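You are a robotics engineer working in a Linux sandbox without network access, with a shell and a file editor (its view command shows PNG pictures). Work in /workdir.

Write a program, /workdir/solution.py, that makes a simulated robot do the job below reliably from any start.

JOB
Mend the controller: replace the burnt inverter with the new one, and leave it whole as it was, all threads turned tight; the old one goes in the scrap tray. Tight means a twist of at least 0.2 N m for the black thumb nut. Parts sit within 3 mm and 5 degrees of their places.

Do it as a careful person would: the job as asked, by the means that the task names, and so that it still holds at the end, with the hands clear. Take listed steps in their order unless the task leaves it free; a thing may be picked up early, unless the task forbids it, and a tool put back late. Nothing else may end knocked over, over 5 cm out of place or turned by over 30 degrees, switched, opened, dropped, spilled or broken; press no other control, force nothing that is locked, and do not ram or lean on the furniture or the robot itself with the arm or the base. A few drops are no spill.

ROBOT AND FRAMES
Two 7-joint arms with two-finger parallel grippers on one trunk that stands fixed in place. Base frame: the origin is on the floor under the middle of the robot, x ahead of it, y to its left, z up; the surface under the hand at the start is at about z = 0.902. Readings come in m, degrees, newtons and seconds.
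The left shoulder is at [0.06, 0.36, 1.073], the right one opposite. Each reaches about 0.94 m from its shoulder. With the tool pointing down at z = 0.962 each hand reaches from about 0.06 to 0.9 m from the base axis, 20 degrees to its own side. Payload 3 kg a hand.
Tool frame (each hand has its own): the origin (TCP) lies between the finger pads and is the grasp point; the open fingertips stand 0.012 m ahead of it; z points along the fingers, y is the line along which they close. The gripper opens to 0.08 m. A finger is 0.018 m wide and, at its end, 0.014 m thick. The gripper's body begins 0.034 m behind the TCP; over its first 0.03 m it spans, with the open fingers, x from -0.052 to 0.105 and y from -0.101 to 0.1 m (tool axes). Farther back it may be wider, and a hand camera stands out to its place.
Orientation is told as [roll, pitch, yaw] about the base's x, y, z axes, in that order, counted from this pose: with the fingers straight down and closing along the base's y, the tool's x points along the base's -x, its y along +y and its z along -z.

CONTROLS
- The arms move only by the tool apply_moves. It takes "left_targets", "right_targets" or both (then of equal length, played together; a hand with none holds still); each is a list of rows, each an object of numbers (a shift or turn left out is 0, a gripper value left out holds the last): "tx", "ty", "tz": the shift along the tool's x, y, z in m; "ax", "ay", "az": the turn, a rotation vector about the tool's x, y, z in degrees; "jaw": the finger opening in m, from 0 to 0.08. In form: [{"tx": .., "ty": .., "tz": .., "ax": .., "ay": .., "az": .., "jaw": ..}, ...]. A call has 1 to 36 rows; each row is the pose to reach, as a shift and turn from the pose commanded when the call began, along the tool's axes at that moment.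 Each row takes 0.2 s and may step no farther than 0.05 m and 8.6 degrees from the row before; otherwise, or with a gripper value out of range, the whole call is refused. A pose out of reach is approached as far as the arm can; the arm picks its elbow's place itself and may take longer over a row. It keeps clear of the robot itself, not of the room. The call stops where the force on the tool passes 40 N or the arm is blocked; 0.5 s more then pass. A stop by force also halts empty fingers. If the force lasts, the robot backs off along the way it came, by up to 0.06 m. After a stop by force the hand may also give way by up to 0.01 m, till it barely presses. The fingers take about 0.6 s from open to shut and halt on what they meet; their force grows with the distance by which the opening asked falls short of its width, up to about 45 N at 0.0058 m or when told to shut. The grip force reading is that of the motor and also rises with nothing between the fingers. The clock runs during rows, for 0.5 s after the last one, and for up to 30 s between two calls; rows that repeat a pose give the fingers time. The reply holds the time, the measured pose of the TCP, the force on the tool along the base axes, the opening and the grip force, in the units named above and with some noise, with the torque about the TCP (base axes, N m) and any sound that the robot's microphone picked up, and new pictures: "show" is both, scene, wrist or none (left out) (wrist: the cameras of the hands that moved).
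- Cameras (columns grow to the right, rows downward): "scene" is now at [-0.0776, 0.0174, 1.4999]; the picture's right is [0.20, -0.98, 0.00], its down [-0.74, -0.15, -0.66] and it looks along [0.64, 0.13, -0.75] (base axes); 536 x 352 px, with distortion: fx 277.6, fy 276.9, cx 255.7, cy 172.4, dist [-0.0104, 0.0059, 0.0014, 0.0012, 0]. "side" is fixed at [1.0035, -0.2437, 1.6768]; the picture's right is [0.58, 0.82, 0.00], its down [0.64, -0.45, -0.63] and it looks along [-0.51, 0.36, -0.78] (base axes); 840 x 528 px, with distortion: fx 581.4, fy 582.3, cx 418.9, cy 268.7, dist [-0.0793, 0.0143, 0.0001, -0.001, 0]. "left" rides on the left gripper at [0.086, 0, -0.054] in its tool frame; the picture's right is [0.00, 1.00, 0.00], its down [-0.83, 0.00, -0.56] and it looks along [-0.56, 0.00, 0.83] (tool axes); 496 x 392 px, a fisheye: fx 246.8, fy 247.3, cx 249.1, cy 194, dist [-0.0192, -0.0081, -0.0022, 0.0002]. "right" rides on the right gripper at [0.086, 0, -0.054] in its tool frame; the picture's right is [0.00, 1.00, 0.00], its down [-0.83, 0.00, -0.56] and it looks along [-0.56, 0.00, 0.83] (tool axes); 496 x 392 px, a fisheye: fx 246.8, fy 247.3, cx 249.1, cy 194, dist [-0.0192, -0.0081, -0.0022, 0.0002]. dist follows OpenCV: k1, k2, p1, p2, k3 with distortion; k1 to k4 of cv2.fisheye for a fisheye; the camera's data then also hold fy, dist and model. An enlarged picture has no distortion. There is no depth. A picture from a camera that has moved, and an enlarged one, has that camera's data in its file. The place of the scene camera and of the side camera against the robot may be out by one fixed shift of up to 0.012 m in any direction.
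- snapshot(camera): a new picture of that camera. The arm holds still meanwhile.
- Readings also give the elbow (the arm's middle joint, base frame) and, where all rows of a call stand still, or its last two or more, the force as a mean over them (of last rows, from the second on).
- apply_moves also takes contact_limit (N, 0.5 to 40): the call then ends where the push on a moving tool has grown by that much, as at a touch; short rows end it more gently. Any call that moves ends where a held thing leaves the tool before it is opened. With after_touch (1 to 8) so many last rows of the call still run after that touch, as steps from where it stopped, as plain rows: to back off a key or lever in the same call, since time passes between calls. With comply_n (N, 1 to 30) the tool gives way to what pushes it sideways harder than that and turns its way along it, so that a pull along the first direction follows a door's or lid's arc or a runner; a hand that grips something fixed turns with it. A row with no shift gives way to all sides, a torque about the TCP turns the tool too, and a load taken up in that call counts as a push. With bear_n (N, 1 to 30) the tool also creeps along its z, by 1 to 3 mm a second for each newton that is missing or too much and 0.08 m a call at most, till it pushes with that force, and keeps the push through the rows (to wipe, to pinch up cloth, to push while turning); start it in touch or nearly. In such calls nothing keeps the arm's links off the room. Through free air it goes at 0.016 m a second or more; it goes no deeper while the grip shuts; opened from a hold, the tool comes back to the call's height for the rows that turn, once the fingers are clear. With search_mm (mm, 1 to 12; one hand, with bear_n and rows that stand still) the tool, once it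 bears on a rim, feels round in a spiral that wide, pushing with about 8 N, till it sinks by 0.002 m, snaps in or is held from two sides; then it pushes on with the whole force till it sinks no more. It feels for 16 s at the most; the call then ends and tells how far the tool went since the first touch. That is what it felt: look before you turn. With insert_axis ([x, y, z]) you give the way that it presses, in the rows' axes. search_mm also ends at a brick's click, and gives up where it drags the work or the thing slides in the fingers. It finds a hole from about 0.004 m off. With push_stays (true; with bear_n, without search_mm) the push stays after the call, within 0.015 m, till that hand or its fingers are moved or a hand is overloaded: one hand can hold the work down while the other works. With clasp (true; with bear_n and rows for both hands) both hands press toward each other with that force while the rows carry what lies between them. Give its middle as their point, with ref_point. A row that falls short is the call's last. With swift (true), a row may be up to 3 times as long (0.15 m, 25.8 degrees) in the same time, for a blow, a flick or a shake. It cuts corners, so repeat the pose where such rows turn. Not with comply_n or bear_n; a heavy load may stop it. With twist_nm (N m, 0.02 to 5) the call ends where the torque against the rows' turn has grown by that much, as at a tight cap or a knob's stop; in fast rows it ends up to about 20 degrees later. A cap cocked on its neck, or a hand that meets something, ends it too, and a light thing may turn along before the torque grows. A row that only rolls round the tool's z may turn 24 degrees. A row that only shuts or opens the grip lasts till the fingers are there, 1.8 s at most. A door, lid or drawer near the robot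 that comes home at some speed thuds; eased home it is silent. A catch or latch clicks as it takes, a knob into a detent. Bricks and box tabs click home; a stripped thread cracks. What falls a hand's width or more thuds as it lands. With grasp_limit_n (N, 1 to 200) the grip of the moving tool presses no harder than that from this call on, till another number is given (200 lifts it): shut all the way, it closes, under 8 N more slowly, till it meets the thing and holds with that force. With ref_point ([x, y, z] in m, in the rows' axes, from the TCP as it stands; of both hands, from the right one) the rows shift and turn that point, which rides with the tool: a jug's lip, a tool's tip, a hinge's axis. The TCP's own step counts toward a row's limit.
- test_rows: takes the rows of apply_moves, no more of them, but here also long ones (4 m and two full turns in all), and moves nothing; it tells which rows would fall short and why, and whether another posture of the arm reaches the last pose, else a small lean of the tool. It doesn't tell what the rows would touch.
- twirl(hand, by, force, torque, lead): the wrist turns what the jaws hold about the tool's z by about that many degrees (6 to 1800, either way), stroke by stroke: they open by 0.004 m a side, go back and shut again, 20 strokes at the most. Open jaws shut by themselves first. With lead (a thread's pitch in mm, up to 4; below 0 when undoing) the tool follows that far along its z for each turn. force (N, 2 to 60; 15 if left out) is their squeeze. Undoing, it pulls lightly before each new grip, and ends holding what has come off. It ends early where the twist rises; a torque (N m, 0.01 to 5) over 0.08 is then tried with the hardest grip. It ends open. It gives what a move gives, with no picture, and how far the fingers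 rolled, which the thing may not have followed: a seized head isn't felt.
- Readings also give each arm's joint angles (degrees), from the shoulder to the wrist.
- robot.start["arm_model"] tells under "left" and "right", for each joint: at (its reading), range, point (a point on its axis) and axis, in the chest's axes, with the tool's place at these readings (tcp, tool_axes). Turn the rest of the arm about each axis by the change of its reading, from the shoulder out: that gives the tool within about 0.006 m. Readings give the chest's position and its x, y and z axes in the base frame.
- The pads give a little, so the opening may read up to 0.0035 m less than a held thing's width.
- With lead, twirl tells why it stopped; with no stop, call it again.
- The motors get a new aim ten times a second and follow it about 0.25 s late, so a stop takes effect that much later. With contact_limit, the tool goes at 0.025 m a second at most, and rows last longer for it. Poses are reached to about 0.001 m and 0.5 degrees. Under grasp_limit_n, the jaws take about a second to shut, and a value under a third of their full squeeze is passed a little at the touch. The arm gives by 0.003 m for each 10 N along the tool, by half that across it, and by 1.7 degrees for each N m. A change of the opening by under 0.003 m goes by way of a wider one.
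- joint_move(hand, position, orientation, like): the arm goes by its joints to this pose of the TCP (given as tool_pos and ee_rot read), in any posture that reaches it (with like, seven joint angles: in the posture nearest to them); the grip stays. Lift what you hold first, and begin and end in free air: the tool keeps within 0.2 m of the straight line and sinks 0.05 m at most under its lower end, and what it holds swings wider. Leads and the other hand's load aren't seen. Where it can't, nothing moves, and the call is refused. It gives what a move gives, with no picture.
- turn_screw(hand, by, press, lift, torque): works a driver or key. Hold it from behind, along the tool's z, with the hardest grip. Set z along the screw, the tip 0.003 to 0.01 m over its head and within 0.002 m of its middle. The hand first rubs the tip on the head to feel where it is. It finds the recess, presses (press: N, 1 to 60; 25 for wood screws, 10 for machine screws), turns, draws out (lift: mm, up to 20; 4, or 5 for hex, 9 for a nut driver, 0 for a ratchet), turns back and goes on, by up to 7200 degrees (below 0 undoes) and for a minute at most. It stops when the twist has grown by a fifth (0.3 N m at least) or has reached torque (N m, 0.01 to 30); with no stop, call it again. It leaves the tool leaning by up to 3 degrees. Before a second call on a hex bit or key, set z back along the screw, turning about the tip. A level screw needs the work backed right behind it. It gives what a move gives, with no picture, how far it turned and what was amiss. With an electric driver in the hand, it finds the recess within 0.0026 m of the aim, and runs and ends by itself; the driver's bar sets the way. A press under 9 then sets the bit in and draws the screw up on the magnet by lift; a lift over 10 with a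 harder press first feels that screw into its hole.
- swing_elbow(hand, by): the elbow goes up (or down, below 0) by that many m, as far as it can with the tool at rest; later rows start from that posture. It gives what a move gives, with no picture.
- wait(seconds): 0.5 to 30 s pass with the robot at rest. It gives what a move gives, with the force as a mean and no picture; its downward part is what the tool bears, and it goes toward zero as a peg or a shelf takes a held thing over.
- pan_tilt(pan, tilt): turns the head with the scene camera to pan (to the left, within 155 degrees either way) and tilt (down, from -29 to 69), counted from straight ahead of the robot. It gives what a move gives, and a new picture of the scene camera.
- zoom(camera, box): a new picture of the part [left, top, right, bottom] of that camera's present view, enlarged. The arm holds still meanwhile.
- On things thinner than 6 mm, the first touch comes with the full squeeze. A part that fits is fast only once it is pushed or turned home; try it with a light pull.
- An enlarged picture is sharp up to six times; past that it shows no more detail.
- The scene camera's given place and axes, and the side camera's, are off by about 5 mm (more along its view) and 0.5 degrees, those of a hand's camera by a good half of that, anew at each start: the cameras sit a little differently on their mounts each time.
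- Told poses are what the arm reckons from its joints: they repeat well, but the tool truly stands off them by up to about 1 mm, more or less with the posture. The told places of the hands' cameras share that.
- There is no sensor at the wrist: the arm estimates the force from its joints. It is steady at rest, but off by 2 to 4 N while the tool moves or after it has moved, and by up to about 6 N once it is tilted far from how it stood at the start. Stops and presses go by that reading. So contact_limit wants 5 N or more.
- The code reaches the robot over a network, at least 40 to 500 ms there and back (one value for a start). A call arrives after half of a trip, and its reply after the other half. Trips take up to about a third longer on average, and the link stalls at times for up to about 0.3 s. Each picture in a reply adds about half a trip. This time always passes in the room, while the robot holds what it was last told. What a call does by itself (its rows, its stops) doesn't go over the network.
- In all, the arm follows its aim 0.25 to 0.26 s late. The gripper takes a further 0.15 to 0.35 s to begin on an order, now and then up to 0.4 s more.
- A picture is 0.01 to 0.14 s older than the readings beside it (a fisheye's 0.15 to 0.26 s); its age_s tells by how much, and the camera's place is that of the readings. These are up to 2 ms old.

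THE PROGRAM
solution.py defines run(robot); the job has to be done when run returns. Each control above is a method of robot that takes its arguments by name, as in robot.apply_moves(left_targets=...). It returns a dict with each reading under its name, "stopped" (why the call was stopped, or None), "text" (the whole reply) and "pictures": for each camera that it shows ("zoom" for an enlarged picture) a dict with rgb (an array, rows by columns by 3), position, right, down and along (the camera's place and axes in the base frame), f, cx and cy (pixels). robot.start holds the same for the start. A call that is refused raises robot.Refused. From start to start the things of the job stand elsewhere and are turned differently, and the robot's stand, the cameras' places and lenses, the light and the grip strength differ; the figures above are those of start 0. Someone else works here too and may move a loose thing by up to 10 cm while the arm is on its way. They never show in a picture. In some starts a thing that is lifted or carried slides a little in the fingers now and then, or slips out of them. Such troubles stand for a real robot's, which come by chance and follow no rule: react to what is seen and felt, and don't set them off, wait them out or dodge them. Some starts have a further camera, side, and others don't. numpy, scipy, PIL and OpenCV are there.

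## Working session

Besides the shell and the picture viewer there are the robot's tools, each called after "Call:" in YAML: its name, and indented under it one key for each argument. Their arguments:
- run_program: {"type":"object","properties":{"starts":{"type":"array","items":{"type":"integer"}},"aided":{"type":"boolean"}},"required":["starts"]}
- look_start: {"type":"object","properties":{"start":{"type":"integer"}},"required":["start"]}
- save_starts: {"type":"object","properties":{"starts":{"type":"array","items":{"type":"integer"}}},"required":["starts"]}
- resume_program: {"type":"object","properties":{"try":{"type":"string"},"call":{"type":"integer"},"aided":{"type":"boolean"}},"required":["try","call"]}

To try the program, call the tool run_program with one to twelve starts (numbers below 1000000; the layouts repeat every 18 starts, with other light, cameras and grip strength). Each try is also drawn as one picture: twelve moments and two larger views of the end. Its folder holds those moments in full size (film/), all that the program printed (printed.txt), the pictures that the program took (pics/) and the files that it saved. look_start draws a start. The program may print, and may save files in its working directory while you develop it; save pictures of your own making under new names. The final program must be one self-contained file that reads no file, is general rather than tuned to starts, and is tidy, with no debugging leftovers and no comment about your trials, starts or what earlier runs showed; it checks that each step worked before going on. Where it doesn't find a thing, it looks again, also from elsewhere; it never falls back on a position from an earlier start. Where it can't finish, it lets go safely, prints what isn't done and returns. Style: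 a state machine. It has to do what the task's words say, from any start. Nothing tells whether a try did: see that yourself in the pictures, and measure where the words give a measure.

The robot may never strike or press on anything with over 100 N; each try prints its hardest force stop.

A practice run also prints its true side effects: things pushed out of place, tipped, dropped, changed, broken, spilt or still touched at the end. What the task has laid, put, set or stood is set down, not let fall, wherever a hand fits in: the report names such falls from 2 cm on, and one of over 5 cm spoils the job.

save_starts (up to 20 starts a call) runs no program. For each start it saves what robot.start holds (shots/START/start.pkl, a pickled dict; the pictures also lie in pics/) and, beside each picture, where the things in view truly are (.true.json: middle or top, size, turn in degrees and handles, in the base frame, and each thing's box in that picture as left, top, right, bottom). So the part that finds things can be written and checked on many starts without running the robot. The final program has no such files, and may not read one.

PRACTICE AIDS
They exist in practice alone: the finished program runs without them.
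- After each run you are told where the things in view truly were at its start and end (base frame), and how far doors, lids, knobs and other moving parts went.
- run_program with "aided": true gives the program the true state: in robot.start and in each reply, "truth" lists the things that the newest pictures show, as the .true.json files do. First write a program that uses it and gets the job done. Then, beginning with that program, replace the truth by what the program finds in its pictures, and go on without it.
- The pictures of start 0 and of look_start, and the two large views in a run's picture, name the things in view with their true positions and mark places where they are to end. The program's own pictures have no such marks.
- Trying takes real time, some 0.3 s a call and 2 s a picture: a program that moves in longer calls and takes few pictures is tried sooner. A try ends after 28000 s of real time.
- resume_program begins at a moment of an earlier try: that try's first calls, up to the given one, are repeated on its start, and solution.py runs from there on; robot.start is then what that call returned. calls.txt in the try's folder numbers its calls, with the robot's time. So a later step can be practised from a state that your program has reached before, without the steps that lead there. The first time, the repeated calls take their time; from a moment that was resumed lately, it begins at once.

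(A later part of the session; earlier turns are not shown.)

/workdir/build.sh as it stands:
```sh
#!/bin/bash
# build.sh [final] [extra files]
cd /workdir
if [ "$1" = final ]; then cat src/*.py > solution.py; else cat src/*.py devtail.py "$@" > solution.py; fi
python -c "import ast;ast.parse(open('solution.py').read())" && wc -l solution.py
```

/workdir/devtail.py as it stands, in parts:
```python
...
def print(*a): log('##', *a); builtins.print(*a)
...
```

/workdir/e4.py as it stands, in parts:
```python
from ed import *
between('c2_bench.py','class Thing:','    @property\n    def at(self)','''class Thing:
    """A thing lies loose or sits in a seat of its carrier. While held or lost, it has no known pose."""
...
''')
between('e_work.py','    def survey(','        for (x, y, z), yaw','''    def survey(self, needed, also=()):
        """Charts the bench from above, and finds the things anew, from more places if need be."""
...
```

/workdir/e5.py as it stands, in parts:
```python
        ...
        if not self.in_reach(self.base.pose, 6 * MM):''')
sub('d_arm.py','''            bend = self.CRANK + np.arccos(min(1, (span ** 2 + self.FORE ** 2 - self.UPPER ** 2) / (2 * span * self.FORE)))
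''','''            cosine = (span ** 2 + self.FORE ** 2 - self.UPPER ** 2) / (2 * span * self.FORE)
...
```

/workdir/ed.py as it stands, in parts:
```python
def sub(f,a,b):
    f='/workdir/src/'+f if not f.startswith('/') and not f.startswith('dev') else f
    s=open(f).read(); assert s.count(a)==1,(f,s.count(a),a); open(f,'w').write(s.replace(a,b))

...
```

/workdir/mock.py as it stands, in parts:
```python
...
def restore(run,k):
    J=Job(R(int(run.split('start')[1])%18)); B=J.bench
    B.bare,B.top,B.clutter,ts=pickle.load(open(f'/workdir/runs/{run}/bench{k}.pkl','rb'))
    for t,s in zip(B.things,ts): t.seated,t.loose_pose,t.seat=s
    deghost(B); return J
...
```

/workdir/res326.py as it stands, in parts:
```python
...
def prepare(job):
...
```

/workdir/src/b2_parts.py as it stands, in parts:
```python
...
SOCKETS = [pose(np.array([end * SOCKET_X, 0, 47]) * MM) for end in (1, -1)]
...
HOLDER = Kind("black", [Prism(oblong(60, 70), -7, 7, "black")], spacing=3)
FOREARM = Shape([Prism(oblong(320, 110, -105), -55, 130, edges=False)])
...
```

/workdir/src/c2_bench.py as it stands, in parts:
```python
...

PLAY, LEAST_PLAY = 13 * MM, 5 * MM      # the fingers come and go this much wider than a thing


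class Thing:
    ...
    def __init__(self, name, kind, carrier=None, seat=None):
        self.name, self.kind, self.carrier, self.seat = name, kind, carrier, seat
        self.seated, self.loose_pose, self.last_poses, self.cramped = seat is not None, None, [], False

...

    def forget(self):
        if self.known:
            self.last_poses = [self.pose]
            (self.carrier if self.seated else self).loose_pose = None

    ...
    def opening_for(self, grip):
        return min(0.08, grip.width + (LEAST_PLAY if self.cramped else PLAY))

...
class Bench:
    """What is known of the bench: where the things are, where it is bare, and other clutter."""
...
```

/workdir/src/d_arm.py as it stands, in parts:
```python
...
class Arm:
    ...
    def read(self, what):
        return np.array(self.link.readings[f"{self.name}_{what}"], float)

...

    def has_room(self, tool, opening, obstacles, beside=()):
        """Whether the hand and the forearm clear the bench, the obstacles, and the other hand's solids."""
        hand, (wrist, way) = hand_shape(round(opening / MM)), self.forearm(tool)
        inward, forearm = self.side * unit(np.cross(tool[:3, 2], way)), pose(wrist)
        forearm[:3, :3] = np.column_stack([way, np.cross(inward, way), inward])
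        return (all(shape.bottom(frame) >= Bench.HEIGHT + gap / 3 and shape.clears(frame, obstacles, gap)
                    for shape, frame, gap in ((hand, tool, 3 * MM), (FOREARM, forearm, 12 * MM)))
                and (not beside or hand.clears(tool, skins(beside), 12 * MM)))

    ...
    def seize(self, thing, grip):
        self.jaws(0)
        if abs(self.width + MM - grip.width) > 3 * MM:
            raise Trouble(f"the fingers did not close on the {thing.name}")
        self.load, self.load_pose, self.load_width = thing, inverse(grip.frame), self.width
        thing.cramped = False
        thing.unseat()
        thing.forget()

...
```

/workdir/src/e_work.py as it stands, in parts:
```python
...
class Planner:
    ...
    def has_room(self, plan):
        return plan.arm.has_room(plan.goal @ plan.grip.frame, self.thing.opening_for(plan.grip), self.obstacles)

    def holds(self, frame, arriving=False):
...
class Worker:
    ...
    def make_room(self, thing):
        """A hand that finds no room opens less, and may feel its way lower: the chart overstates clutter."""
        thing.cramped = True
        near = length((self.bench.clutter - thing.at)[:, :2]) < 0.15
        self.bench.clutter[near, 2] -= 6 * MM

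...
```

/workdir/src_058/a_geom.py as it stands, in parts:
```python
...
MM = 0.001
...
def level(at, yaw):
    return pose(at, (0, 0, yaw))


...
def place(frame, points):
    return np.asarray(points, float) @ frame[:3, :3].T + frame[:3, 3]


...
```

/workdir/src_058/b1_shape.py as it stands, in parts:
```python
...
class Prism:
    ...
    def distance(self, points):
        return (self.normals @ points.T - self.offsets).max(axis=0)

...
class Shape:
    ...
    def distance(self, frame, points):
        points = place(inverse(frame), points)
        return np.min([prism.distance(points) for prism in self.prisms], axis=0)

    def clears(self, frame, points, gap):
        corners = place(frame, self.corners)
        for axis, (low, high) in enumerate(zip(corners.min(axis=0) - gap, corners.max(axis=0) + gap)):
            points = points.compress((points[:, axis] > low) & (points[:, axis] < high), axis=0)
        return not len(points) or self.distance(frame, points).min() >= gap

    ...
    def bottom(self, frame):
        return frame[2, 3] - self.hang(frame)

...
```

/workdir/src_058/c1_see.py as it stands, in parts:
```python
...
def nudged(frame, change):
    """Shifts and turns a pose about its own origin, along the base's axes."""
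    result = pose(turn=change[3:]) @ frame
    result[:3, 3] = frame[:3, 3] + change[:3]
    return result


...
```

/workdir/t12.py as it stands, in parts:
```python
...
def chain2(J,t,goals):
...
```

View /workdir/v/m.png

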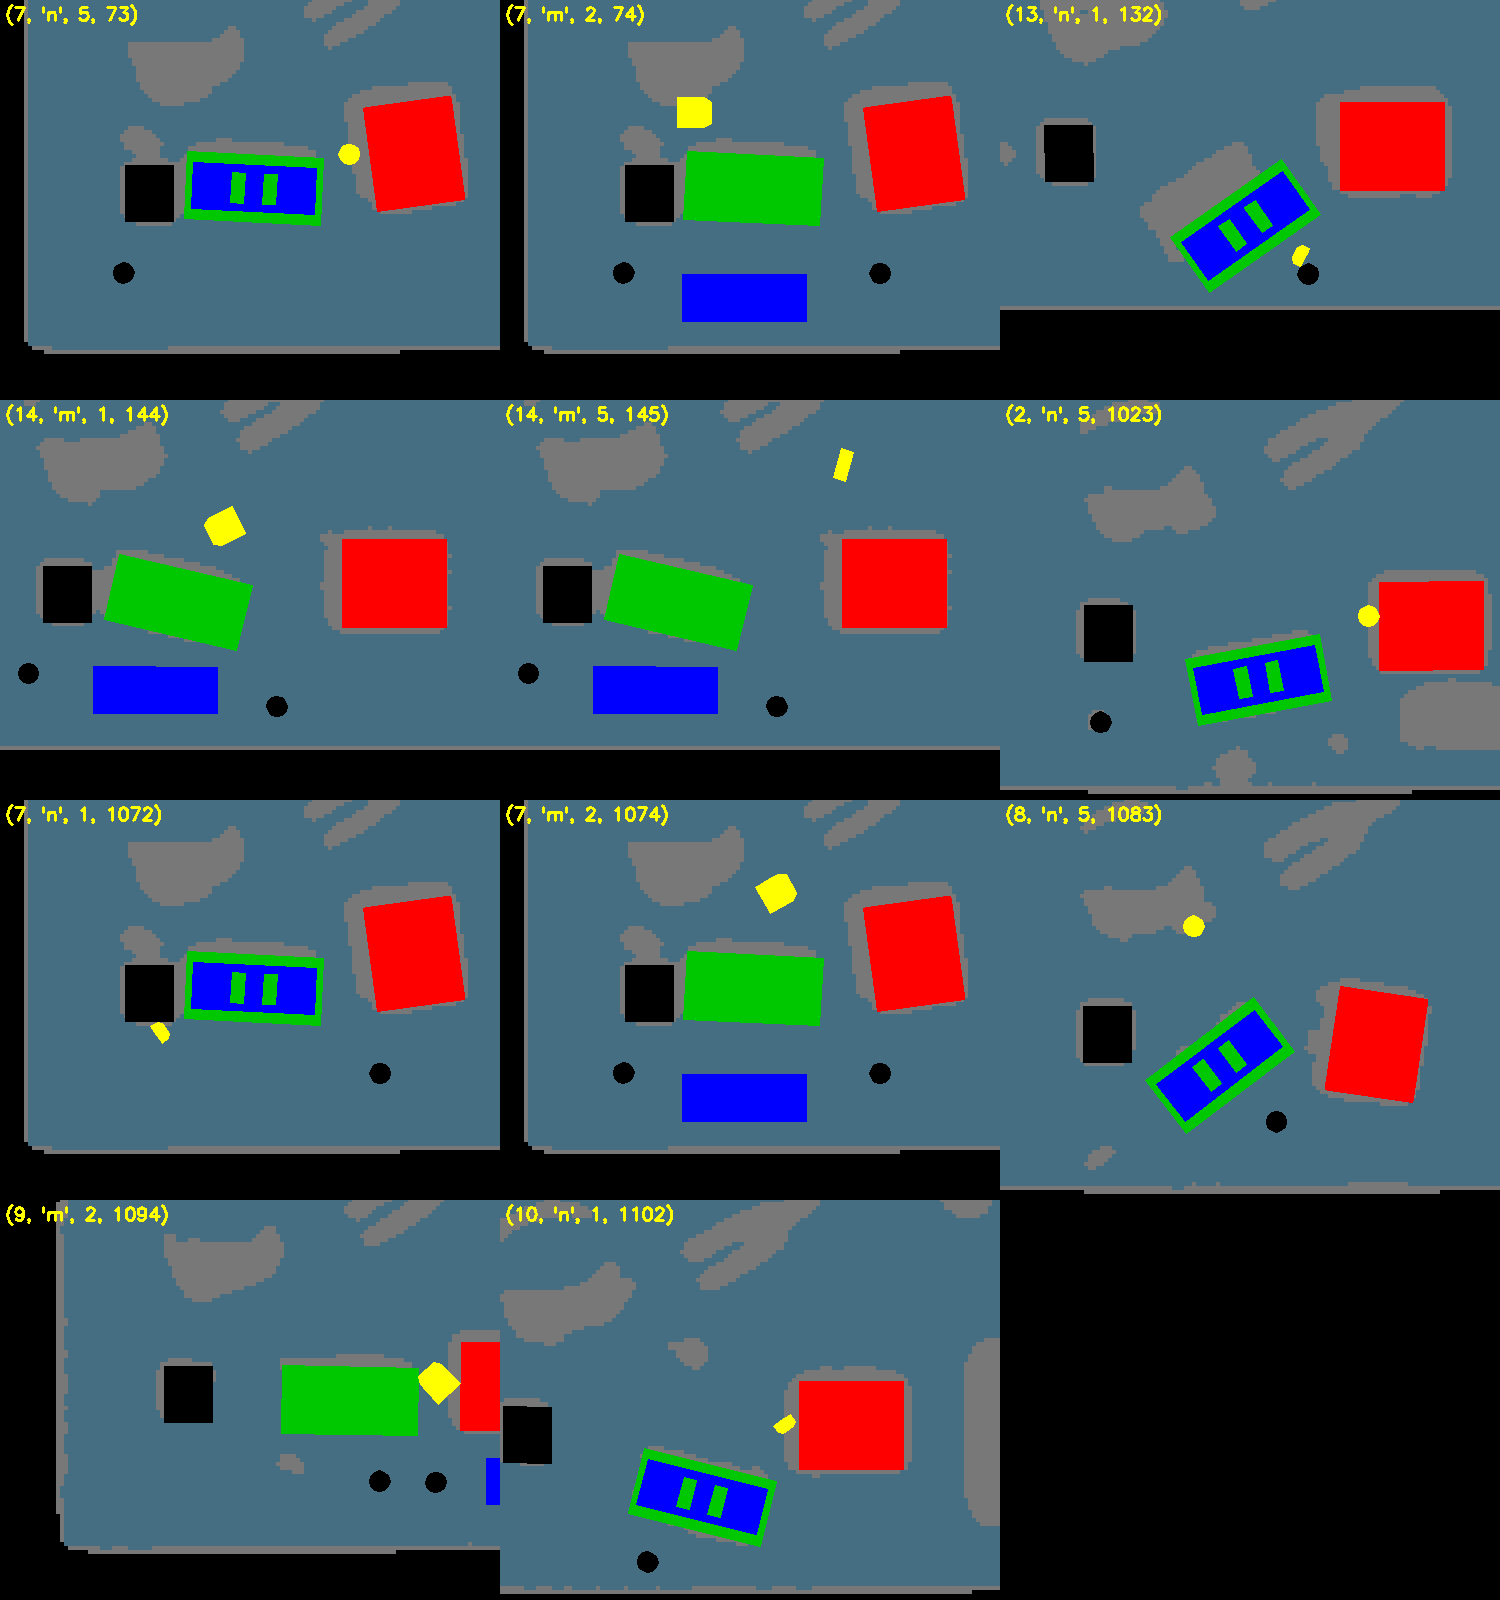

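```bash
cd /workdir && export OMP_NUM_THREADS=1 && python3 - <<'E'
from ed import sub
sub('c2_bench.py','''PLAY, LEAST_PLAY = 13 * MM, 5 * MM      # the fingers come and go this much wider than a thing
''','''PLAY = 13 * MM      # the fingers come and go this much wider than a thing ...
BERTH = 3 * MM      # ... and keep this far from others; both shrink for a thing that lies cramped
''')
sub('c2_bench.py','seat is not None, None, [], False','seat is not None, None, [], 0.0')
sub('c2_bench.py','''    def forget(self):
''','''    def forget(self):
        self.cramped = 0.0
''')
sub('c2_bench.py','grip.width + (LEAST_PLAY if self.cramped else PLAY))','grip.width + PLAY * max(0.4, 1 - self.cramped))')
sub('d_arm.py','''        thing.cramped = False
''','')
sub('d_arm.py','def has_room(self, tool, opening, obstacles, beside=()):','def has_room(self, tool, opening, obstacles, beside=(), berth=BERTH):')
sub('d_arm.py','''        return (all(shape.bottom(frame) >= Bench.HEIGHT + gap / 3 and shape.clears(frame, obstacles, gap)
                    for shape, frame, gap in ((hand, tool, 3 * MM), (FOREARM, forearm, 12 * MM)))
''','''        return (all(shape.bottom(frame) >= Bench.HEIGHT + over and shape.clears(frame, obstacles, gap)
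                    for shape, frame, over, gap in ((hand, tool, MM, berth), (FOREARM, forearm, 4 * MM, 12 * MM)))
''')
sub('e_work.py','''        return plan.arm.has_room(plan.goal @ plan.grip.frame, self.thing.opening_for(plan.grip), self.obstacles)
''','''        return plan.arm.has_room(plan.goal @ plan.grip.frame, self.thing.opening_for(plan.grip), self.obstacles,
                                 berth=BERTH * (1 - self.thing.cramped ** 2))
''')
sub('e_work.py','''        """A hand that finds no room opens less, and may feel its way lower: the chart overstates clutter."""
        thing.cramped = True
''','''        """A hand that finds no room may feel its way closer, and lower: the chart makes clutter too tall."""
        thing.cramped = min(1.0, thing.cramped + 1 / 3)
''')
E
./build.sh && cat > t46.py <<'E'
from t28 import *
import importlib
def one(seed):
    J=restore('058_start377',6); rng=np.random.default_rng(seed); t=J.spare
    while 1:
        F=nudged(t.pose,np.array([rng.normal(0,.01),rng.uniform(-.012,0),0,0,0,rng.uniform(0,360) if seed>3 else rng.normal(0,3)]))
        if J.holder.kind.clears(J.holder.pose,place(F,t.kind.skin),0): break
    t.pose=F
    return '%s gap %.0f %s'%(ps(F),1000*HOLDER.distance(J.holder.pose,place(F,t.kind.skin)).min(),chain2(J,t,lambda:[t.home]))
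if __name__=='__main__':
  with Pool(2) as p:
    for l in p.imap(one,range(24)): print(l,flush=True)
E
time LOOPS=4 timeout 120 python3 t46.py; time LOOPS=4 timeout 200 python3 t28.py t28_b.txt; cat reshead.py res326.py
```

```text
1942 solution.py
(707.1 249.7 908.7 y147.7 t90.0) gap 2 l w42 45>45 t90  0s
(709.3 257.9 908.7 y146.8 t90.0) gap 10 l w38 15>15 t90  0s
(707.8 250.0 908.7 y144.5 t90.0) gap 2 l w42 45>45 t90  0s
(726.3 249.3 908.7 y147.0 t90.0) gap 2 l w42 30>30 t90  0s
(699.4 252.6 908.7 y137.2 t90.0) gap 4 l w42 0>0 t90  0s
(697.9 256.2 908.7 y-28.7 t90.0) gap 14 l w42 0>0 t90  0s
(716.4 250.6 908.7 y-81.4 t90.0) gap 8 l w38 0>0 t90  0s
(705.9 257.2 908.7 y65.0 t90.0) gap 10 l w38 30>30 t90  0s
(688.5 258.3 908.7 y-99.5 t90.0) gap 15 l w38 0>0 t90  0s
(697.9 249.9 908.7 y2.9 t90.0) gap 10 l w42 0>0 t90  0s
(694.9 249.0 908.7 y84.0 t90.0) gap 6 l w38 0>0 t90  0s
(706.2 252.5 908.7 y2.3 t90.0) gap 13 l w42 0>0 t90  0s
(705.8 257.8 908.7 y-146.1 t90.0) gap 15 l w38 0>0 t90  0s
(724.2 256.7 908.7 y77.7 t90.0) gap 12 l w38 30>30 t90  0s
(712.8 250.8 908.7 y38.8 t90.0) gap 3 l w42 0>0 t90  0s
(691.6 247.0 908.7 y-8.5 t90.0) gap 6 l w42 0>0 t90  0s
(699.9 251.6 908.7 y179.6 t90.0) gap 12 l w42 0>0 t90  0s
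(716.9 248.4 908.7 y-13.4 t90.0) gap 7 l w42 15>15 t90  0s
(701.6 255.1 908.7 y-113.1 t90.0) gap 10 l w38 0>0 t90  0s
(702.2 257.6 908.7 y-115.6 t90.0) gap 13 l w38 0>0 t90  0s
(702.3 252.0 908.7 y-170.4 t90.0) gap 11 l w42 0>0 t90  0s
(709.5 253.7 908.7 y41.3 t90.0) gap 6 l w42 0>0 t90  0s
(691.9 248.9 908.7 y177.7 t90.0) gap 9 l w42 0>0 t90  0s
(711.4 254.2 908.7 y-167.9 t90.0) gap 13 l w42 0>0 t90  0s
(7, 'n', 5, 73) [  43. -119.] cont19 scra12 :: - | - | - | r w25 25>25 t180  10s
(7, 'm', 2, 74) [95. 74.] cont30 spar48 :: - | - | - | - | FAIL  3s
(13, 'n', 1, 132) [-37. -68.] cont17 thum1 :: - | - | - | r w25 25>25 t90  31s
(14, 'm', 1, 144) [ 93. -57.] cont38 :: - | - | - | - | FAIL  7s
(14, 'm', 5, 145) [ 172. -206.]  :: - | - | - | - | FAIL  5s
(2, 'n', 5, 1023) [  80. -137.] burn37 scra1 :: - | r w25 0>0 t180  19s
(7, 'n', 1, 1072) [-54. 116.] cont19 spar0 :: - | - | - | - | FAIL  11s
(7, 'm', 2, 1074) [121. -29.]  :: - | - | - | - | FAIL  5s
(8, 'n', 5, 1083) [174.  33.]  :: - | - | - | - | FAIL  18s
(9, 'm', 2, 1094) [  24. -110.] cont0 burn34 scra1 :: - | - | - | - | FAIL  18s
(10, 'n', 1, 1102) [  90. -104.] burn44 scra5 :: - | - | - | - | FAIL  20s
import base64,zlib
_li=Link.__init__
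def _li2(s,robot):
    _li(s,robot); s.readings['pictures']={n:robot.snapshot(camera=n)['pictures'][n] for n in ('left','right')}; s.readings.setdefault('arm_model',{'left': {'at': [3.96, -6.36, 4.3, 105.89, 0.46, 80.45, 8.22], 'range': [[-164.0, 164.0], [-99.0, 99.0], [-164.0, 164.0], [6.0, 174.0], [-164.0, 164.0], [-33.0, 179.0], [-209.0, 119.0]], 'point': [[0.06, 0.36, 0.0], [0.06, 0.36, 0.0], [0.0251, 0.3624, 0.3141], [0.1062, 0.3506, 0.3232], [0.4945, 0.2943, 0.3408], [0.4945, 0.2943, 0.3408], [0.5816, 0.2818, 0.2338]], 'axis': [[0.0, 0.0, -1.0], [0.0691, 0.9976, 0.0], [0.1105, -0.0077, -0.9938], [0.1432, 0.9897, 0.0083], [-0.9762, 0.1399, 0.1658], [0.1419, 0.9899, 0.0003], [-0.0001, -0.0003, 1.0]], 'slides': [False, False, False, False, False, False, False], 'tcp': [0.5817, 0.2818, 0.1338], 'tool_axes': [[-1.0, -0.0012, -0.0001], [-0.0012, 1.0, 0.0003], [0.0001, 0.0003, -1.0]]}, 'right': {'at': [4.66, 5.35, 3.0, 84.31, -0.27, 90.42, 7.67], 'range': [[-164.0, 164.0], [-99.0, 99.0], [-164.0, 164.0], [6.0, 174.0], [-164.0, 164.0], [-33.0, 179.0], [-209.0, 119.0]], 'point': [[0.06, -0.36, 0.0], [0.06, -0.36, 0.0], [0.0894, -0.3576, 0.3146], [0.1708, -0.3466, 0.3069], [0.5509, -0.296, 0.3917], [0.5509, -0.296, 0.3917], [0.638, -0.2843, 0.2846]], 'axis': [[0.0, 0.0, 1.0], [-0.0813, 0.9967, 0.0], [0.093, 0.0076, 0.9956], [-0.1331, 0.9911, 0.0049], [0.9911, 0.1331, 0.006], [-0.1331, 0.9911, 0.0001], [-0.0013, -0.0001, -1.0]], 'slides': [False, False, False, False, False, False, False], 'tcp': [0.6379, -0.2843, 0.1846], 'tool_axes': [[-1.0, 0.0004, 0.0013], [0.0004, 1.0, -0.0001], [-0.0013, -0.0001, -1.0]]}})
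Link.__init__=_li2
import base64,zlib
_li=Link.__init__
def _li2(s,robot):
    _li(s,robot); s.readings['pictures']={n:robot.snapshot(camera=n)['pictures'][n] for n in ('left','right')}; s.readings.setdefault('arm_model',{'left': {'at': [3.96, -6.36, 4.3, 105.89, 0.46, 80.45, 8.22], 'range': [[-164.0, 164.0], [-99.0, 99.0], [-164.0, 164.0], [6.0, 174.0], [-164.0, 164.0], [-33.0, 179.0], [-209.0, 119.0]], 'point': [[0.06, 0.36, 0.0], [0.06, 0.36, 0.0], [0.0251, 0.3624, 0.3141], [0.1062, 0.3506, 0.3232], [0.4945, 0.2943, 0.3408], [0.4945, 0.2943, 0.3408], [0.5816, 0.2818, 0.2338]], 'axis': [[0.0, 0.0, -1.0], [0.0691, 0.9976, 0.0], [0.1105, -0.0077, -0.9938], [0.1432, 0.9897, 0.0083], [-0.9762, 0.1399, 0.1658], [0.1419, 0.9899, 0.0003], [-0.0001, -0.0003, 1.0]], 'slides': [False, False, False, False, False, False, False], 'tcp': [0.5817, 0.2818, 0.1338], 'tool_axes': [[-1.0, -0.0012, -0.0001], [-0.0012, 1.0, 0.0003], [0.0001, 0.0003, -1.0]]}, 'right': {'at': [4.66, 5.35, 3.0, 84.31, -0.27, 90.42, 7.67], 'range': [[-164.0, 164.0], [-99.0, 99.0], [-164.0, 164.0], [6.0, 174.0], [-164.0, 164.0], [-33.0, 179.0], [-209.0, 119.0]], 'point': [[0.06, -0.36, 0.0], [0.06, -0.36, 0.0], [0.0894, -0.3576, 0.3146], [0.1708, -0.3466, 0.3069], [0.5509, -0.296, 0.3917], [0.5509, -0.296, 0.3917], [0.638, -0.2843, 0.2846]], 'axis': [[0.0, 0.0, 1.0], [-0.0813, 0.9967, 0.0], [0.093, 0.0076, 0.9956], [-0.1331, 0.9911, 0.0049], [0.9911, 0.1331, 0.006], [-0.1331, 0.9911, 0.0001], [-0.0013, -0.0001, -1.0]], 'slides': [False, False, False, False, False, False, False], 'tcp': [0.6379, -0.2843, 0.1846], 'tool_axes': [[-1.0, 0.0004, 0.0013], [0.0004, 1.0, -0.0001], [-0.0013, -0.0001, -1.0]]}})
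Link.__init__=_li2
def prepare(job):
    job.spare.seat = job.burnt.seat = SOCKETS[1]; job.sound.seat = SOCKETS[0]; job.sound.seated = True
    for t in (job.cover, *job.nuts): t.seated = False
    job.base.pose = job.first_pose = level((.643,.003,.902), 101); job.scrapped = True
    job.holder.pose = level((.7,.19,.909), 90); job.tray.pose = level((.71,-.215,.919), 90)
    job.cover.pose = level((.59,-.26,.929), 90); job.nuts[0].pose = level((.59,.2,.909), 0); job.nuts[1].pose = level((.559,-.1,.909), 0)
    job.burnt.pose = level((.711,-.195,.927), 90)
    def first():
        job.clear_hands(); job.look_round()
        arm = job.handiest(job.base.at); job.other(arm).park()
        tools = [job.base.pose @ tool_pose(UP * 0.14, yaw, lean) for yaw in (90, -90) for lean in (0, 15, 30)]
        job.lettering = label_patch(job.locate(arm, job.base, min(tools, key=arm.strain))[0], job.sound.pose)
    job.machine[State.FIND] = (first, State.PLUG)
    job.TRIES = 4
_lw = Arm.lower
def _lw2(a, *g):
    try: _lw(a, *g)
    except Trouble:
        log('  MET', _st(a), 'M', a.read('moment'), 'elbow', a.read('elbow'), 'goal', _ts(g[-1]))
        for c in ('side', 'scene', a.name):
            with contextlib.suppress(Trouble): a.link.call('snapshot', camera=c)
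        raise
Arm.lower = _lw2
real	0m2.494s
user	0m3.893s
sys	0m0.198s

real	1m23.844s
user	2m24.952s
sys	0m0.198s
```

```bash
cd /workdir && python3 - <<'E'
s=open('res326.py').read()
a=s.index('def prepare'); b=s.index('    def first')
s=s[:a]+'''def prepare(job):
    job.spare.seat = job.burnt.seat = SOCKETS[0]; job.sound.seat = SOCKETS[1]; job.sound.seated = True
    for t in (job.cover, *job.nuts): t.seated = False
    job.base.pose = job.first_pose = level((.645,-.006,.902), -44); job.scrapped = True
    job.holder.pose = level((.7,.19,.909), 90); job.tray.pose = level((.71,-.215,.919), 90)
    job.cover.pose = level((.59,-.191,.929), 90); job.nuts[1].pose = level((.57,.28,.909), 0); job.nuts[0].pose = level((.56,-.04,.909), 0)
    job.burnt.pose = level((.709,-.195,.927), -60)
'''+s[b:]
open('res377.py','w').write(s)
E
./build.sh res377.py
```

```text
1970 solution.py
```

Call:
resume_program:
  try: "058_start377"
  call: 248

```text
start 377: the program ran to its end; ended at 1354 s after 271 calls; force stops 0; side effects: none; picture: runs/059_start377/film.png
truly, at the start (base frame, m): motor controller base middle [0.652, 0.008, 0.95], turned -49.0 degrees; inverter middle [0.632, 0.197, 0.91], turned -46.0 degrees; blue controller cover middle [0.652, 0.008, 0.953], turned -49.0 degrees; black thumb nut middle [0.612, 0.053, 0.987], turned -49.0 degrees; black thumb nut middle [0.691, -0.037, 0.987], turned -49.0 degrees; scrap top [0.71, -0.215, 0.906], turned -90.0 degrees; spares holder middle [0.7, 0.19, 0.909], turned -90.0 degrees; scrap tray middle [0.71, -0.215, 0.919], turned -90.0 degrees; parts scale middle [0.698, -0.45, 0.911], turned -90.0 degrees; parts scale tare button middle [0.612, -0.505, 0.921], slid to -0.0 (shut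 0.0, open 0.002); safety goggles middle [0.898, 0.15, 0.939], turned -70.0 degrees
truly, at the end (base frame, m): motor controller base middle [0.645, -0.006, 0.95], turned -44.0 degrees; inverter middle [0.631, 0.008, 0.949], turned -44.0 degrees; inverter middle [0.633, 0.265, 0.91], turned 54.0 degrees; blue controller cover middle [0.59, -0.191, 0.929], turned -90.0 degrees; black thumb nut middle [0.57, 0.28, 0.909], turned 150.0 degrees; black thumb nut middle [0.56, -0.04, 0.909], turned 29.0 degrees; burnt inverter middle [0.709, -0.195, 0.927], turned -60.0 degrees; scrap top [0.71, -0.215, 0.906], turned -90.0 degrees; parts scale tare button middle [0.612, -0.505, 0.921], slid to -0.0 (shut 0.0, open 0.002); parts scale middle [0.698, -0.45, 0.911], turned -90.0 degrees; scrap tray middle [0.71, -0.215, 0.919], turned -90.0 degrees; spares holder middle [0.7, 0.19, 0.909], turned -90.0 degrees
truly, parts that move: parts scale tare button slides from 0 (shut) to 2 (open) mm: -0 at the start, -0 to -0 on the way, -0 at the end; left rework bench drawer slides from 0 (shut) to 415 (open) mm: 0 at the start, 0 to 0 on the way, 0 at the end
plug the new inverter in: the fingers did not close on the new inverter
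plug the new inverter in: the new inverter is not where it was
plug the new inverter in: the new inverter slipped out of the fingers
plug the new inverter in: the new inverter is not where it was
Not done: plug the new inverter in; put the cover on; do the nuts up tight; leave the controller in its place
```

```bash
cd /workdir && grep -v -E "COVER|NUT|TRAY|HOLDER|BASE|calib" runs/059_start377/log.txt | cut -c1-150 | grep -v "travel r" | sed -n 8,140p
```

```text
 697.3   travel l (699.6 189.6 1066.3 y-59.8 t0.2) q[ 24  21 -10  92   4  68 -47] w79.6 F[-0.2  0.2  0.6]
 707.4    fit#12 MODULE n9 v2 (630.7 7.9 948.3 y136.0 t0.0) like 0.62 
 707.4    fit#13 MODULE n1 v2 (630.7 7.9 948.3 y136.0 t0.0) like 0.62 
 707.4    fit#14 MODULE n9 v2 (635.9 -4.6 935.4 y135.8 t90.0) like 0.28 
 707.4    fit#15 MODULE n31 v2 (631.5 -0.7 932.5 y137.4 t57.4) like 0.39 
 707.4    fit#16 MODULE n31 v2 (631.5 -0.7 932.5 y137.4 t57.4) like 0.39 
 707.4    fit#17 MODULE n9 v2 (635.5 -3.8 932.8 y135.5 t90.0) like 0.22 
 707.4    fit#18 MODULE n31 v2 (634.2 -3.1 931.6 y135.4 t74.5) like 0.26 
 707.4    fit#19 MODULE n9 v2 (628.0 -11.5 943.2 y46.0 t90.0) like 0.23 
 707.4    fit#20 MODULE n31 v2 (625.7 -6.5 937.1 y53.0 t97.4) like 0.29 
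 707.4    fit#21 MODULE n31 v2 (627.7 -6.2 938.3 y58.5 t94.1) like 0.28 
 707.4    fit#22 MODULE n9 v2 (634.1 -17.6 938.1 y45.8 t90.0) like 0.25 
 707.4    fit#23 MODULE n31 v2 (633.4 -17.3 933.0 y46.4 t103.4) like 0.28 
 707.4    fit#24 MODULE n9 v2 (620.4 17.6 943.3 y135.4 t0.0) like 0.29 
 707.4    fit#25 MODULE n31 v2 (626.9 10.8 946.7 y59.9 t160.3) like 0.38 
 707.4    fit#26 MODULE n31 v2 (630.4 7.9 937.0 y-47.5 t157.9) like 0.55 
 707.4    fit#27 MODULE n1 v2 (630.4 7.9 937.0 y-47.5 t157.9) like 0.55 
 743.7   travel l (734.8 199.9 1081.9 y-60.1 t0.1) q[ 23  27 -12  80   5  73 -50] w79.6 F[-0.9 -1.6 -1.4]
 745.4   travel l (700.0 259.5 1062.8 y-60.2 t0.1) q[ 20  18 -13  96   4  66 -54] w79.6 F[0.  1.7 0.3]
 745.4    fit#28 MODULE n9 v2 (707.8 268.3 919.1 y56.0 t0.0) like 0.21 
 745.4    fit#29 MODULE n31 v2 (709.7 263.8 916.0 y55.2 t10.1) like 0.24 
 745.4    fit#30 MODULE n9 v2 (707.4 256.8 908.6 y56.6 t90.0) like 0.13 
 745.4    fit#31 MODULE n31 v2 (709.5 252.8 909.4 y51.1 t122.0) like 0.16 
 745.4    fit#32 MODULE n31 v2 (709.0 254.9 900.8 y64.6 t87.5) like 0.17 
 745.4    fit#33 MODULE n9 v2 (705.1 258.7 909.4 y145.5 t90.0) like 0.62 
 745.4    fit#34 MODULE n1 v2 (705.6 258.1 908.5 y144.5 t87.5) like 0.66 
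 745.4    fit#35 MODULE n9 v2 (705.6 273.5 917.2 y55.1 t90.0) like 0.24 
 745.4    fit#36 MODULE n31 v2 (712.2 266.3 897.5 y52.6 t86.5) like 0.48 
 745.4    fit#37 MODULE n31 v2 (712.5 266.6 897.8 y54.6 t85.9) like 0.49 
 745.4    fit#38 MODULE n9 v2 (699.7 272.6 921.7 y146.1 t90.0) like 0.17 
 745.4    fit#39 MODULE n31 v2 (702.7 267.3 921.4 y149.8 t81.7) like 0.19 
 745.4    fit#40 MODULE n9 v2 (696.0 267.0 922.5 y145.7 t0.0) like 0.15 
 745.4    fit#41 MODULE n31 v2 (694.2 267.3 926.7 y-86.3 t170.0) like 0.19 
 745.4    fit#42 MODULE n31 v2 (700.0 262.4 919.0 y-55.3 t150.8) like 0.39 
 745.4    fit#43 MODULE n31 v2 (705.5 258.2 908.5 y-34.7 t88.0) like 0.62 
 745.4    fit#44 MODULE n1 v2 (705.5 258.2 908.5 y-34.7 t88.0) like 0.66 
 784.7 STATE plug the new inverter in cpu 78
 821.4   travel l (762.1 226.5 1043.0 y-34.8 t0.3) q[ 20  32 -12  77   6  71 -27] w79.6 F[-0.3 -1.8  2.4]
 823.1   travel l (701.7 260.1 1022.9 y-34.3 t0.2) q[ 20  20 -13  99   5  62 -29] w79.6 F[ 0.4 -0.7  1.4]
 823.1    fit#47 MODULE n7 v2 (704.5 259.2 911.2 y145.8 t90.0) like 0.61 
 823.1    fit#48 MODULE n1 v2 (705.5 258.6 909.5 y145.9 t88.1) like 0.61 
 855.5   travel l (701.6 261.4 1022.7 y-34.3 t0.2) q[ 20  20 -13  99   5  62 -29] w51.5 F[ 1.5 -0.1  1.2]
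 860.9   lower l (701.4 262.0 919.5 y-34.3 t0.4) q[ 21  28 -14 104   8  49 -31] w51.5 F[ 0.5 -1.3  1.2]
 864.4   settle [ 0.38  0.14 -0.45] 0.2
 866.0 ## plug the new inverter in: the fingers did not close on the new inverter
 866.0 STATE clear the hands and look again cpu 163
 871.6   let_go l (701.3 261.7 1023.7 y-34.3 t0.4) q[ 21  20 -14  99   5  61 -29] w12.9 F[ 0.5 -1.3  0.6]
 879.4   travel l (760.8 210.4 1202.3 y-124.8 t14.7) q[  24   30  -12   60   -8   85 -111] w79.6 F[-0.1 -1.4 -0.1]
 885.8   travel l (559.8 259.6 1221.9 y-80.2 t10.3) q[ 28  -7 -12 104 -11  88 -63] w79.6 F[ 1.7 -2.1  1.8]
 910.2   travel l (739.4 198.5 1071.2 y-60.0 t0.1) q[ 24  28 -14  80   7  73 -50] w79.6 F[-0.2 -1.4  0.9]
 911.9   travel l (704.7 259.5 1050.6 y-60.0 t0.1) q[ 22  20 -16  96   6  65 -55] w79.6 F[-0.2 -0.1  0.8]
 911.9    fit#53 MODULE n7 v2 (708.5 245.5 911.1 y147.2 t90.0) like 0.01 
 911.9    fit#54 MODULE n1 v2 (708.3 244.1 913.5 y145.5 t89.5) like 0.01 
 922.3    fit#55 MODULE n7 v2 (669.5 -34.6 949.3 y-44.7 t0.0) like 0.21 
 922.3    fit#56 MODULE n31 v2 (666.1 -41.4 944.3 y-45.3 t14.6) like 0.25 
 922.3    fit#57 MODULE n31 v2 (666.1 -41.4 944.3 y-45.3 t14.6) like 0.25 
 940.4   travel l (605.3 220.8 1053.2 y-59.9 t0.4) q[ 28   4 -14 116   1  60 -46] w79.6 F[ 0.7 -1.2 -0.1]
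 942.1   travel l (570.5 280.1 1033.5 y-59.9 t0.4) q[ 26  -3 -17 128  -1  55 -50] w79.6 F[ 0.1 -2.1 -0.9]
 957.4   travel l (734.8 129.6 1085.2 y-60.1 t0.3) q[ 26  31 -10  72   6  77 -44] w79.6 F[0.8 1.1 0.2]
 959.1   travel l (699.2 189.9 1065.0 y-59.6 t0.4) q[ 24  20 -11  92   4  67 -47] w79.6 F[ 0.  -1.3 -0.1]
 962.7 STATE plug the new inverter in cpu 180
 967.9   travel l (720.6 -78.5 1053.8 y-45.4 t14.5) q[ 37  46  -2  55 -12  72  -6] w79.6 F[ 0.8  0.  -0.8]
 969.7   travel l (661.7 -42.4 1036.5 y-45.4 t14.5) q[ 38  29  -2  86 -13  58  -3] w79.6 F[-0.1 -1.   1.8]
 969.7    fit#64 MODULE n7 v2 (668.5 -49.3 942.9 y-36.4 t14.6) like 0.08 
 969.7    fit#65 MODULE n1 v2 (668.7 -50.0 943.2 y-37.3 t16.4) like 0.10 
 969.7    fit#66 MODULE n31 v2 (664.0 -51.6 946.8 y-42.0 t16.2) like 0.13 
 969.7    fit#67 MODULE n31 v2 (663.4 -42.9 944.0 y-41.9 t20.9) like 0.11 
 969.7 ## plug the new inverter in: the new inverter is not where it was
 969.7 STATE clear the hands and look again cpu 189
 981.0   let_go l (657.0 -44.3 1055.4 y-45.4 t14.5) q[ 38  28  -2  85 -13  60  -3] w79.6 F[ 0.6 -2.1 -0.2]
 987.8   travel l (759.7 209.5 1202.6 y-125.1 t14.6) q[  26   30  -15   60   -6   85 -112] w79.6 F[-0.3 -1.5  1.2]
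 994.2   travel l (559.7 260.2 1221.1 y-79.8 t10.3) q[ 32  -7 -15 104 -11  88 -63] w79.6 F[ 1.2 -1.2  1. ]
1015.9    fit#72 MODULE n7 v2 (677.2 -35.2 942.9 y-44.7 t14.6) like 0.19 
1015.9    fit#73 MODULE n31 v2 (677.1 -33.7 935.9 y-42.6 t63.7) like 0.26 
1015.9    fit#74 MODULE n31 v2 (677.1 -33.6 913.7 y-46.4 t110.4) like 0.31 
1027.8    fit#75 MODULE n7 v2 (631.0 8.6 947.4 y-44.4 t0.0) like 0.63 
1027.8    fit#76 MODULE n1 v2 (630.8 8.6 947.4 y-44.2 t0.5) like 0.63 
1037.4   elbow left [0.0011, 0.3699, 1.3939] [4.7, -25.1, -3.8, 122.1, -1.3, 82.9, -43.9]
1040.2   travel l (605.3 220.0 1053.6 y-59.7 t0.1) q[ 12   4   3 117   0  60 -45] w79.6 F[-0.6  0.9  0.5]
1041.9   travel l (570.0 280.2 1034.7 y-60.1 t0.1) q[  9  -3   0 128   0  55 -51] w79.6 F[-0.5 -2.9 -0.1]
1057.1   travel l (734.5 129.4 1085.2 y-60.1 t0.1) q[ 14  31   6  73  -3  76 -40] w79.6 F[ 0.9 -1.5  0.7]
1058.8   travel l (700.0 190.2 1064.8 y-60.1 t0.2) q[ 10  20   6  92  -2  68 -44] w79.6 F[ 0.  -1.   1.7]
1068.7    fit#83 MODULE n9 v2 (630.3 8.7 945.2 y135.9 t0.0) like 0.39 
1068.7    fit#84 MODULE n31 v2 (630.4 7.6 946.5 y136.3 t2.4) like 0.51 
1068.7    fit#85 MODULE n1 v2 (630.5 9.7 939.4 y135.9 t2.7) like 0.27 
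1068.7    fit#86 MODULE n9 v2 (627.8 15.4 933.2 y46.7 t90.0) like 0.19 
1068.7    fit#87 MODULE n31 v2 (625.2 18.2 921.2 y19.5 t82.2) like 0.31 
1068.7    fit#88 MODULE n31 v2 (627.5 14.0 925.8 y29.0 t84.6) like 0.28 
1068.7    fit#89 MODULE n9 v2 (636.3 2.2 931.4 y135.7 t90.0) like 0.21 
1068.7    fit#90 MODULE n31 v2 (627.5 3.7 924.3 y135.8 t45.8) like 0.28 
1068.7    fit#91 MODULE n31 v2 (624.1 7.2 922.3 y135.7 t17.3) like 0.45 
1068.7    fit#92 MODULE n31 v2 (621.8 9.2 924.9 y135.7 t27.8) like 0.42 
1068.7    fit#93 MODULE n9 v2 (628.8 -12.4 933.7 y46.2 t90.0) like 0.22 
1068.7    fit#94 MODULE n31 v2 (630.0 -2.9 941.5 y72.5 t96.5) like 0.25 
1068.7    fit#95 MODULE n9 v2 (634.6 0.2 938.6 y136.3 t90.0) like 0.23 
1068.7    fit#96 MODULE n31 v2 (629.1 13.8 924.8 y112.6 t91.0) like 0.32 
1068.7    fit#97 MODULE n31 v2 (626.9 14.8 920.0 y110.7 t90.5) like 0.00 
1068.7    fit#98 MODULE n9 v2 (626.9 13.7 941.3 y136.3 t0.0) like 0.23 
1068.7    fit#99 MODULE n31 v2 (631.2 12.9 934.2 y22.4 t159.5) like 0.30 
1068.7    fit#100 MODULE n31 v2 (626.2 12.9 940.2 y66.9 t157.1) like 0.38 
1068.7    fit#101 MODULE n31 v2 (631.4 5.9 942.1 y-129.8 t177.8) like 0.34 
1105.4   travel l (783.9 194.4 1082.1 y-60.0 t0.4) q[ 10  39   4  60  -3  82 -46] w79.6 F[-1.6 -0.8  0.6]
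1107.1   travel l (786.0 265.0 1061.9 y-60.1 t0.4) q[  5  36   4  69  -2  76 -52] w79.6 F[-0.5 -1.7  2.1]
1107.1    fit#102 MODULE n9 v2 (790.8 254.3 921.0 y107.3 t0.0) like 0.24 
1107.1    fit#103 MODULE n31 v2 (794.5 251.4 902.5 y110.2 t36.9) like 0.31 
1107.1    fit#104 MODULE n31 v2 (790.6 261.7 909.9 y108.3 t88.3) like 0.56 
1107.1    fit#105 MODULE n1 v2 (790.6 261.7 909.9 y108.3 t88.3) like 0.56 
1107.1    fit#106 MODULE n9 v2 (790.9 259.3 910.0 y17.9 t90.0) like 0.11 
1107.1    fit#107 MODULE n31 v2 (792.7 258.3 906.9 y25.0 t82.4) like 0.15 
1107.1    fit#108 MODULE n31 v2 (792.9 257.2 902.1 y40.8 t53.1) like 0.16 
1107.1    fit#109 MODULE n9 v2 (790.4 262.1 910.6 y106.7 t90.0) like 0.54 
1107.1    fit#110 MODULE n1 v2 (790.4 262.1 910.6 y106.7 t90.0) like 0.54 
1107.1    fit#111 MODULE n9 v2 (777.0 266.4 917.5 y17.7 t90.0) like 0.23 
1107.1    fit#112 MODULE n31 v2 (780.9 258.4 899.3 y18.7 t88.3) like 0.44 
1107.1    fit#113 MODULE n31 v2 (780.7 258.4 899.4 y18.6 t88.2) like 0.44 
1107.1    fit#114 MODULE n9 v2 (788.3 274.3 921.7 y106.8 t90.0) like 0.18 
1107.1    fit#115 MODULE n31 v2 (788.6 270.0 921.3 y108.7 t92.7) like 0.19 
1107.1    fit#116 MODULE n9 v2 (788.1 266.7 922.1 y107.0 t0.0) like 0.18 
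1107.1    fit#117 MODULE n31 v2 (787.8 268.0 919.5 y-28.9 t149.4) like 0.35 
1107.1    fit#118 MODULE n31 v2 (790.5 262.0 910.3 y-72.1 t89.5) like 0.54 
1107.1    fit#119 MODULE n1 v2 (790.5 262.0 910.3 y-72.1 t89.5) like 0.54 
1139.9 STATE plug the new inverter in cpu 274
1175.7   travel l (757.0 317.2 1046.6 y107.2 t21.4) q[-2 24  2 92 23 58 95] w79.6 F[-0.9 -0.5  0.2]
1177.4   travel l (792.6 255.3 1026.9 y107.1 t21.8) q[  2  32   3  83  22  58 101] w79.6 F[0.1 0.  2.4]
1177.4    fit#120 MODULE n7 v2 (791.0 260.8 910.4 y-71.7 t88.3) like 0.58 
1177.4    fit#121 MODULE n1 v2 (791.0 260.8 910.4 y-71.7 t88.3) like 0.58 
1215.9   travel l (790.7 260.0 1026.2 y-73.0 t21.6) q[-19  35  30  84   4  56 -70] w51.5 F[ 0.4 -0.1  2.6]
1221.2   lower l (792.7 252.8 918.9 y-73.0 t21.6) q[-17  43  28  88   2  44 -72] w51.5 F[ 0.5 -0.8  0.5]
1224.8   settle [ 0.16 -0.47  0.41] 0.3
1226.5   seize l (793.4 252.6 918.5 y-72.9 t21.5) q[-17  43  28  88   2  44 -71] w37.4 F[ 0.4 -0.5  0.7]
1232.0   travel l (626.2 253.0 1027.1 y-120.1 t20.1) q[ -35   16   44  110    9   67 -116] w37.4 F[ 0.9 -0.3  1.2]
1232.0    fit#122 MODULE n6 v1 (11.6 -0.0 6.6 y-0.5 t72.3) like 0.67 
1232.0   load True [11.62 -0.02  6.59] (630.5 260.5 1016.9 y-120.3 t87.6) 
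```

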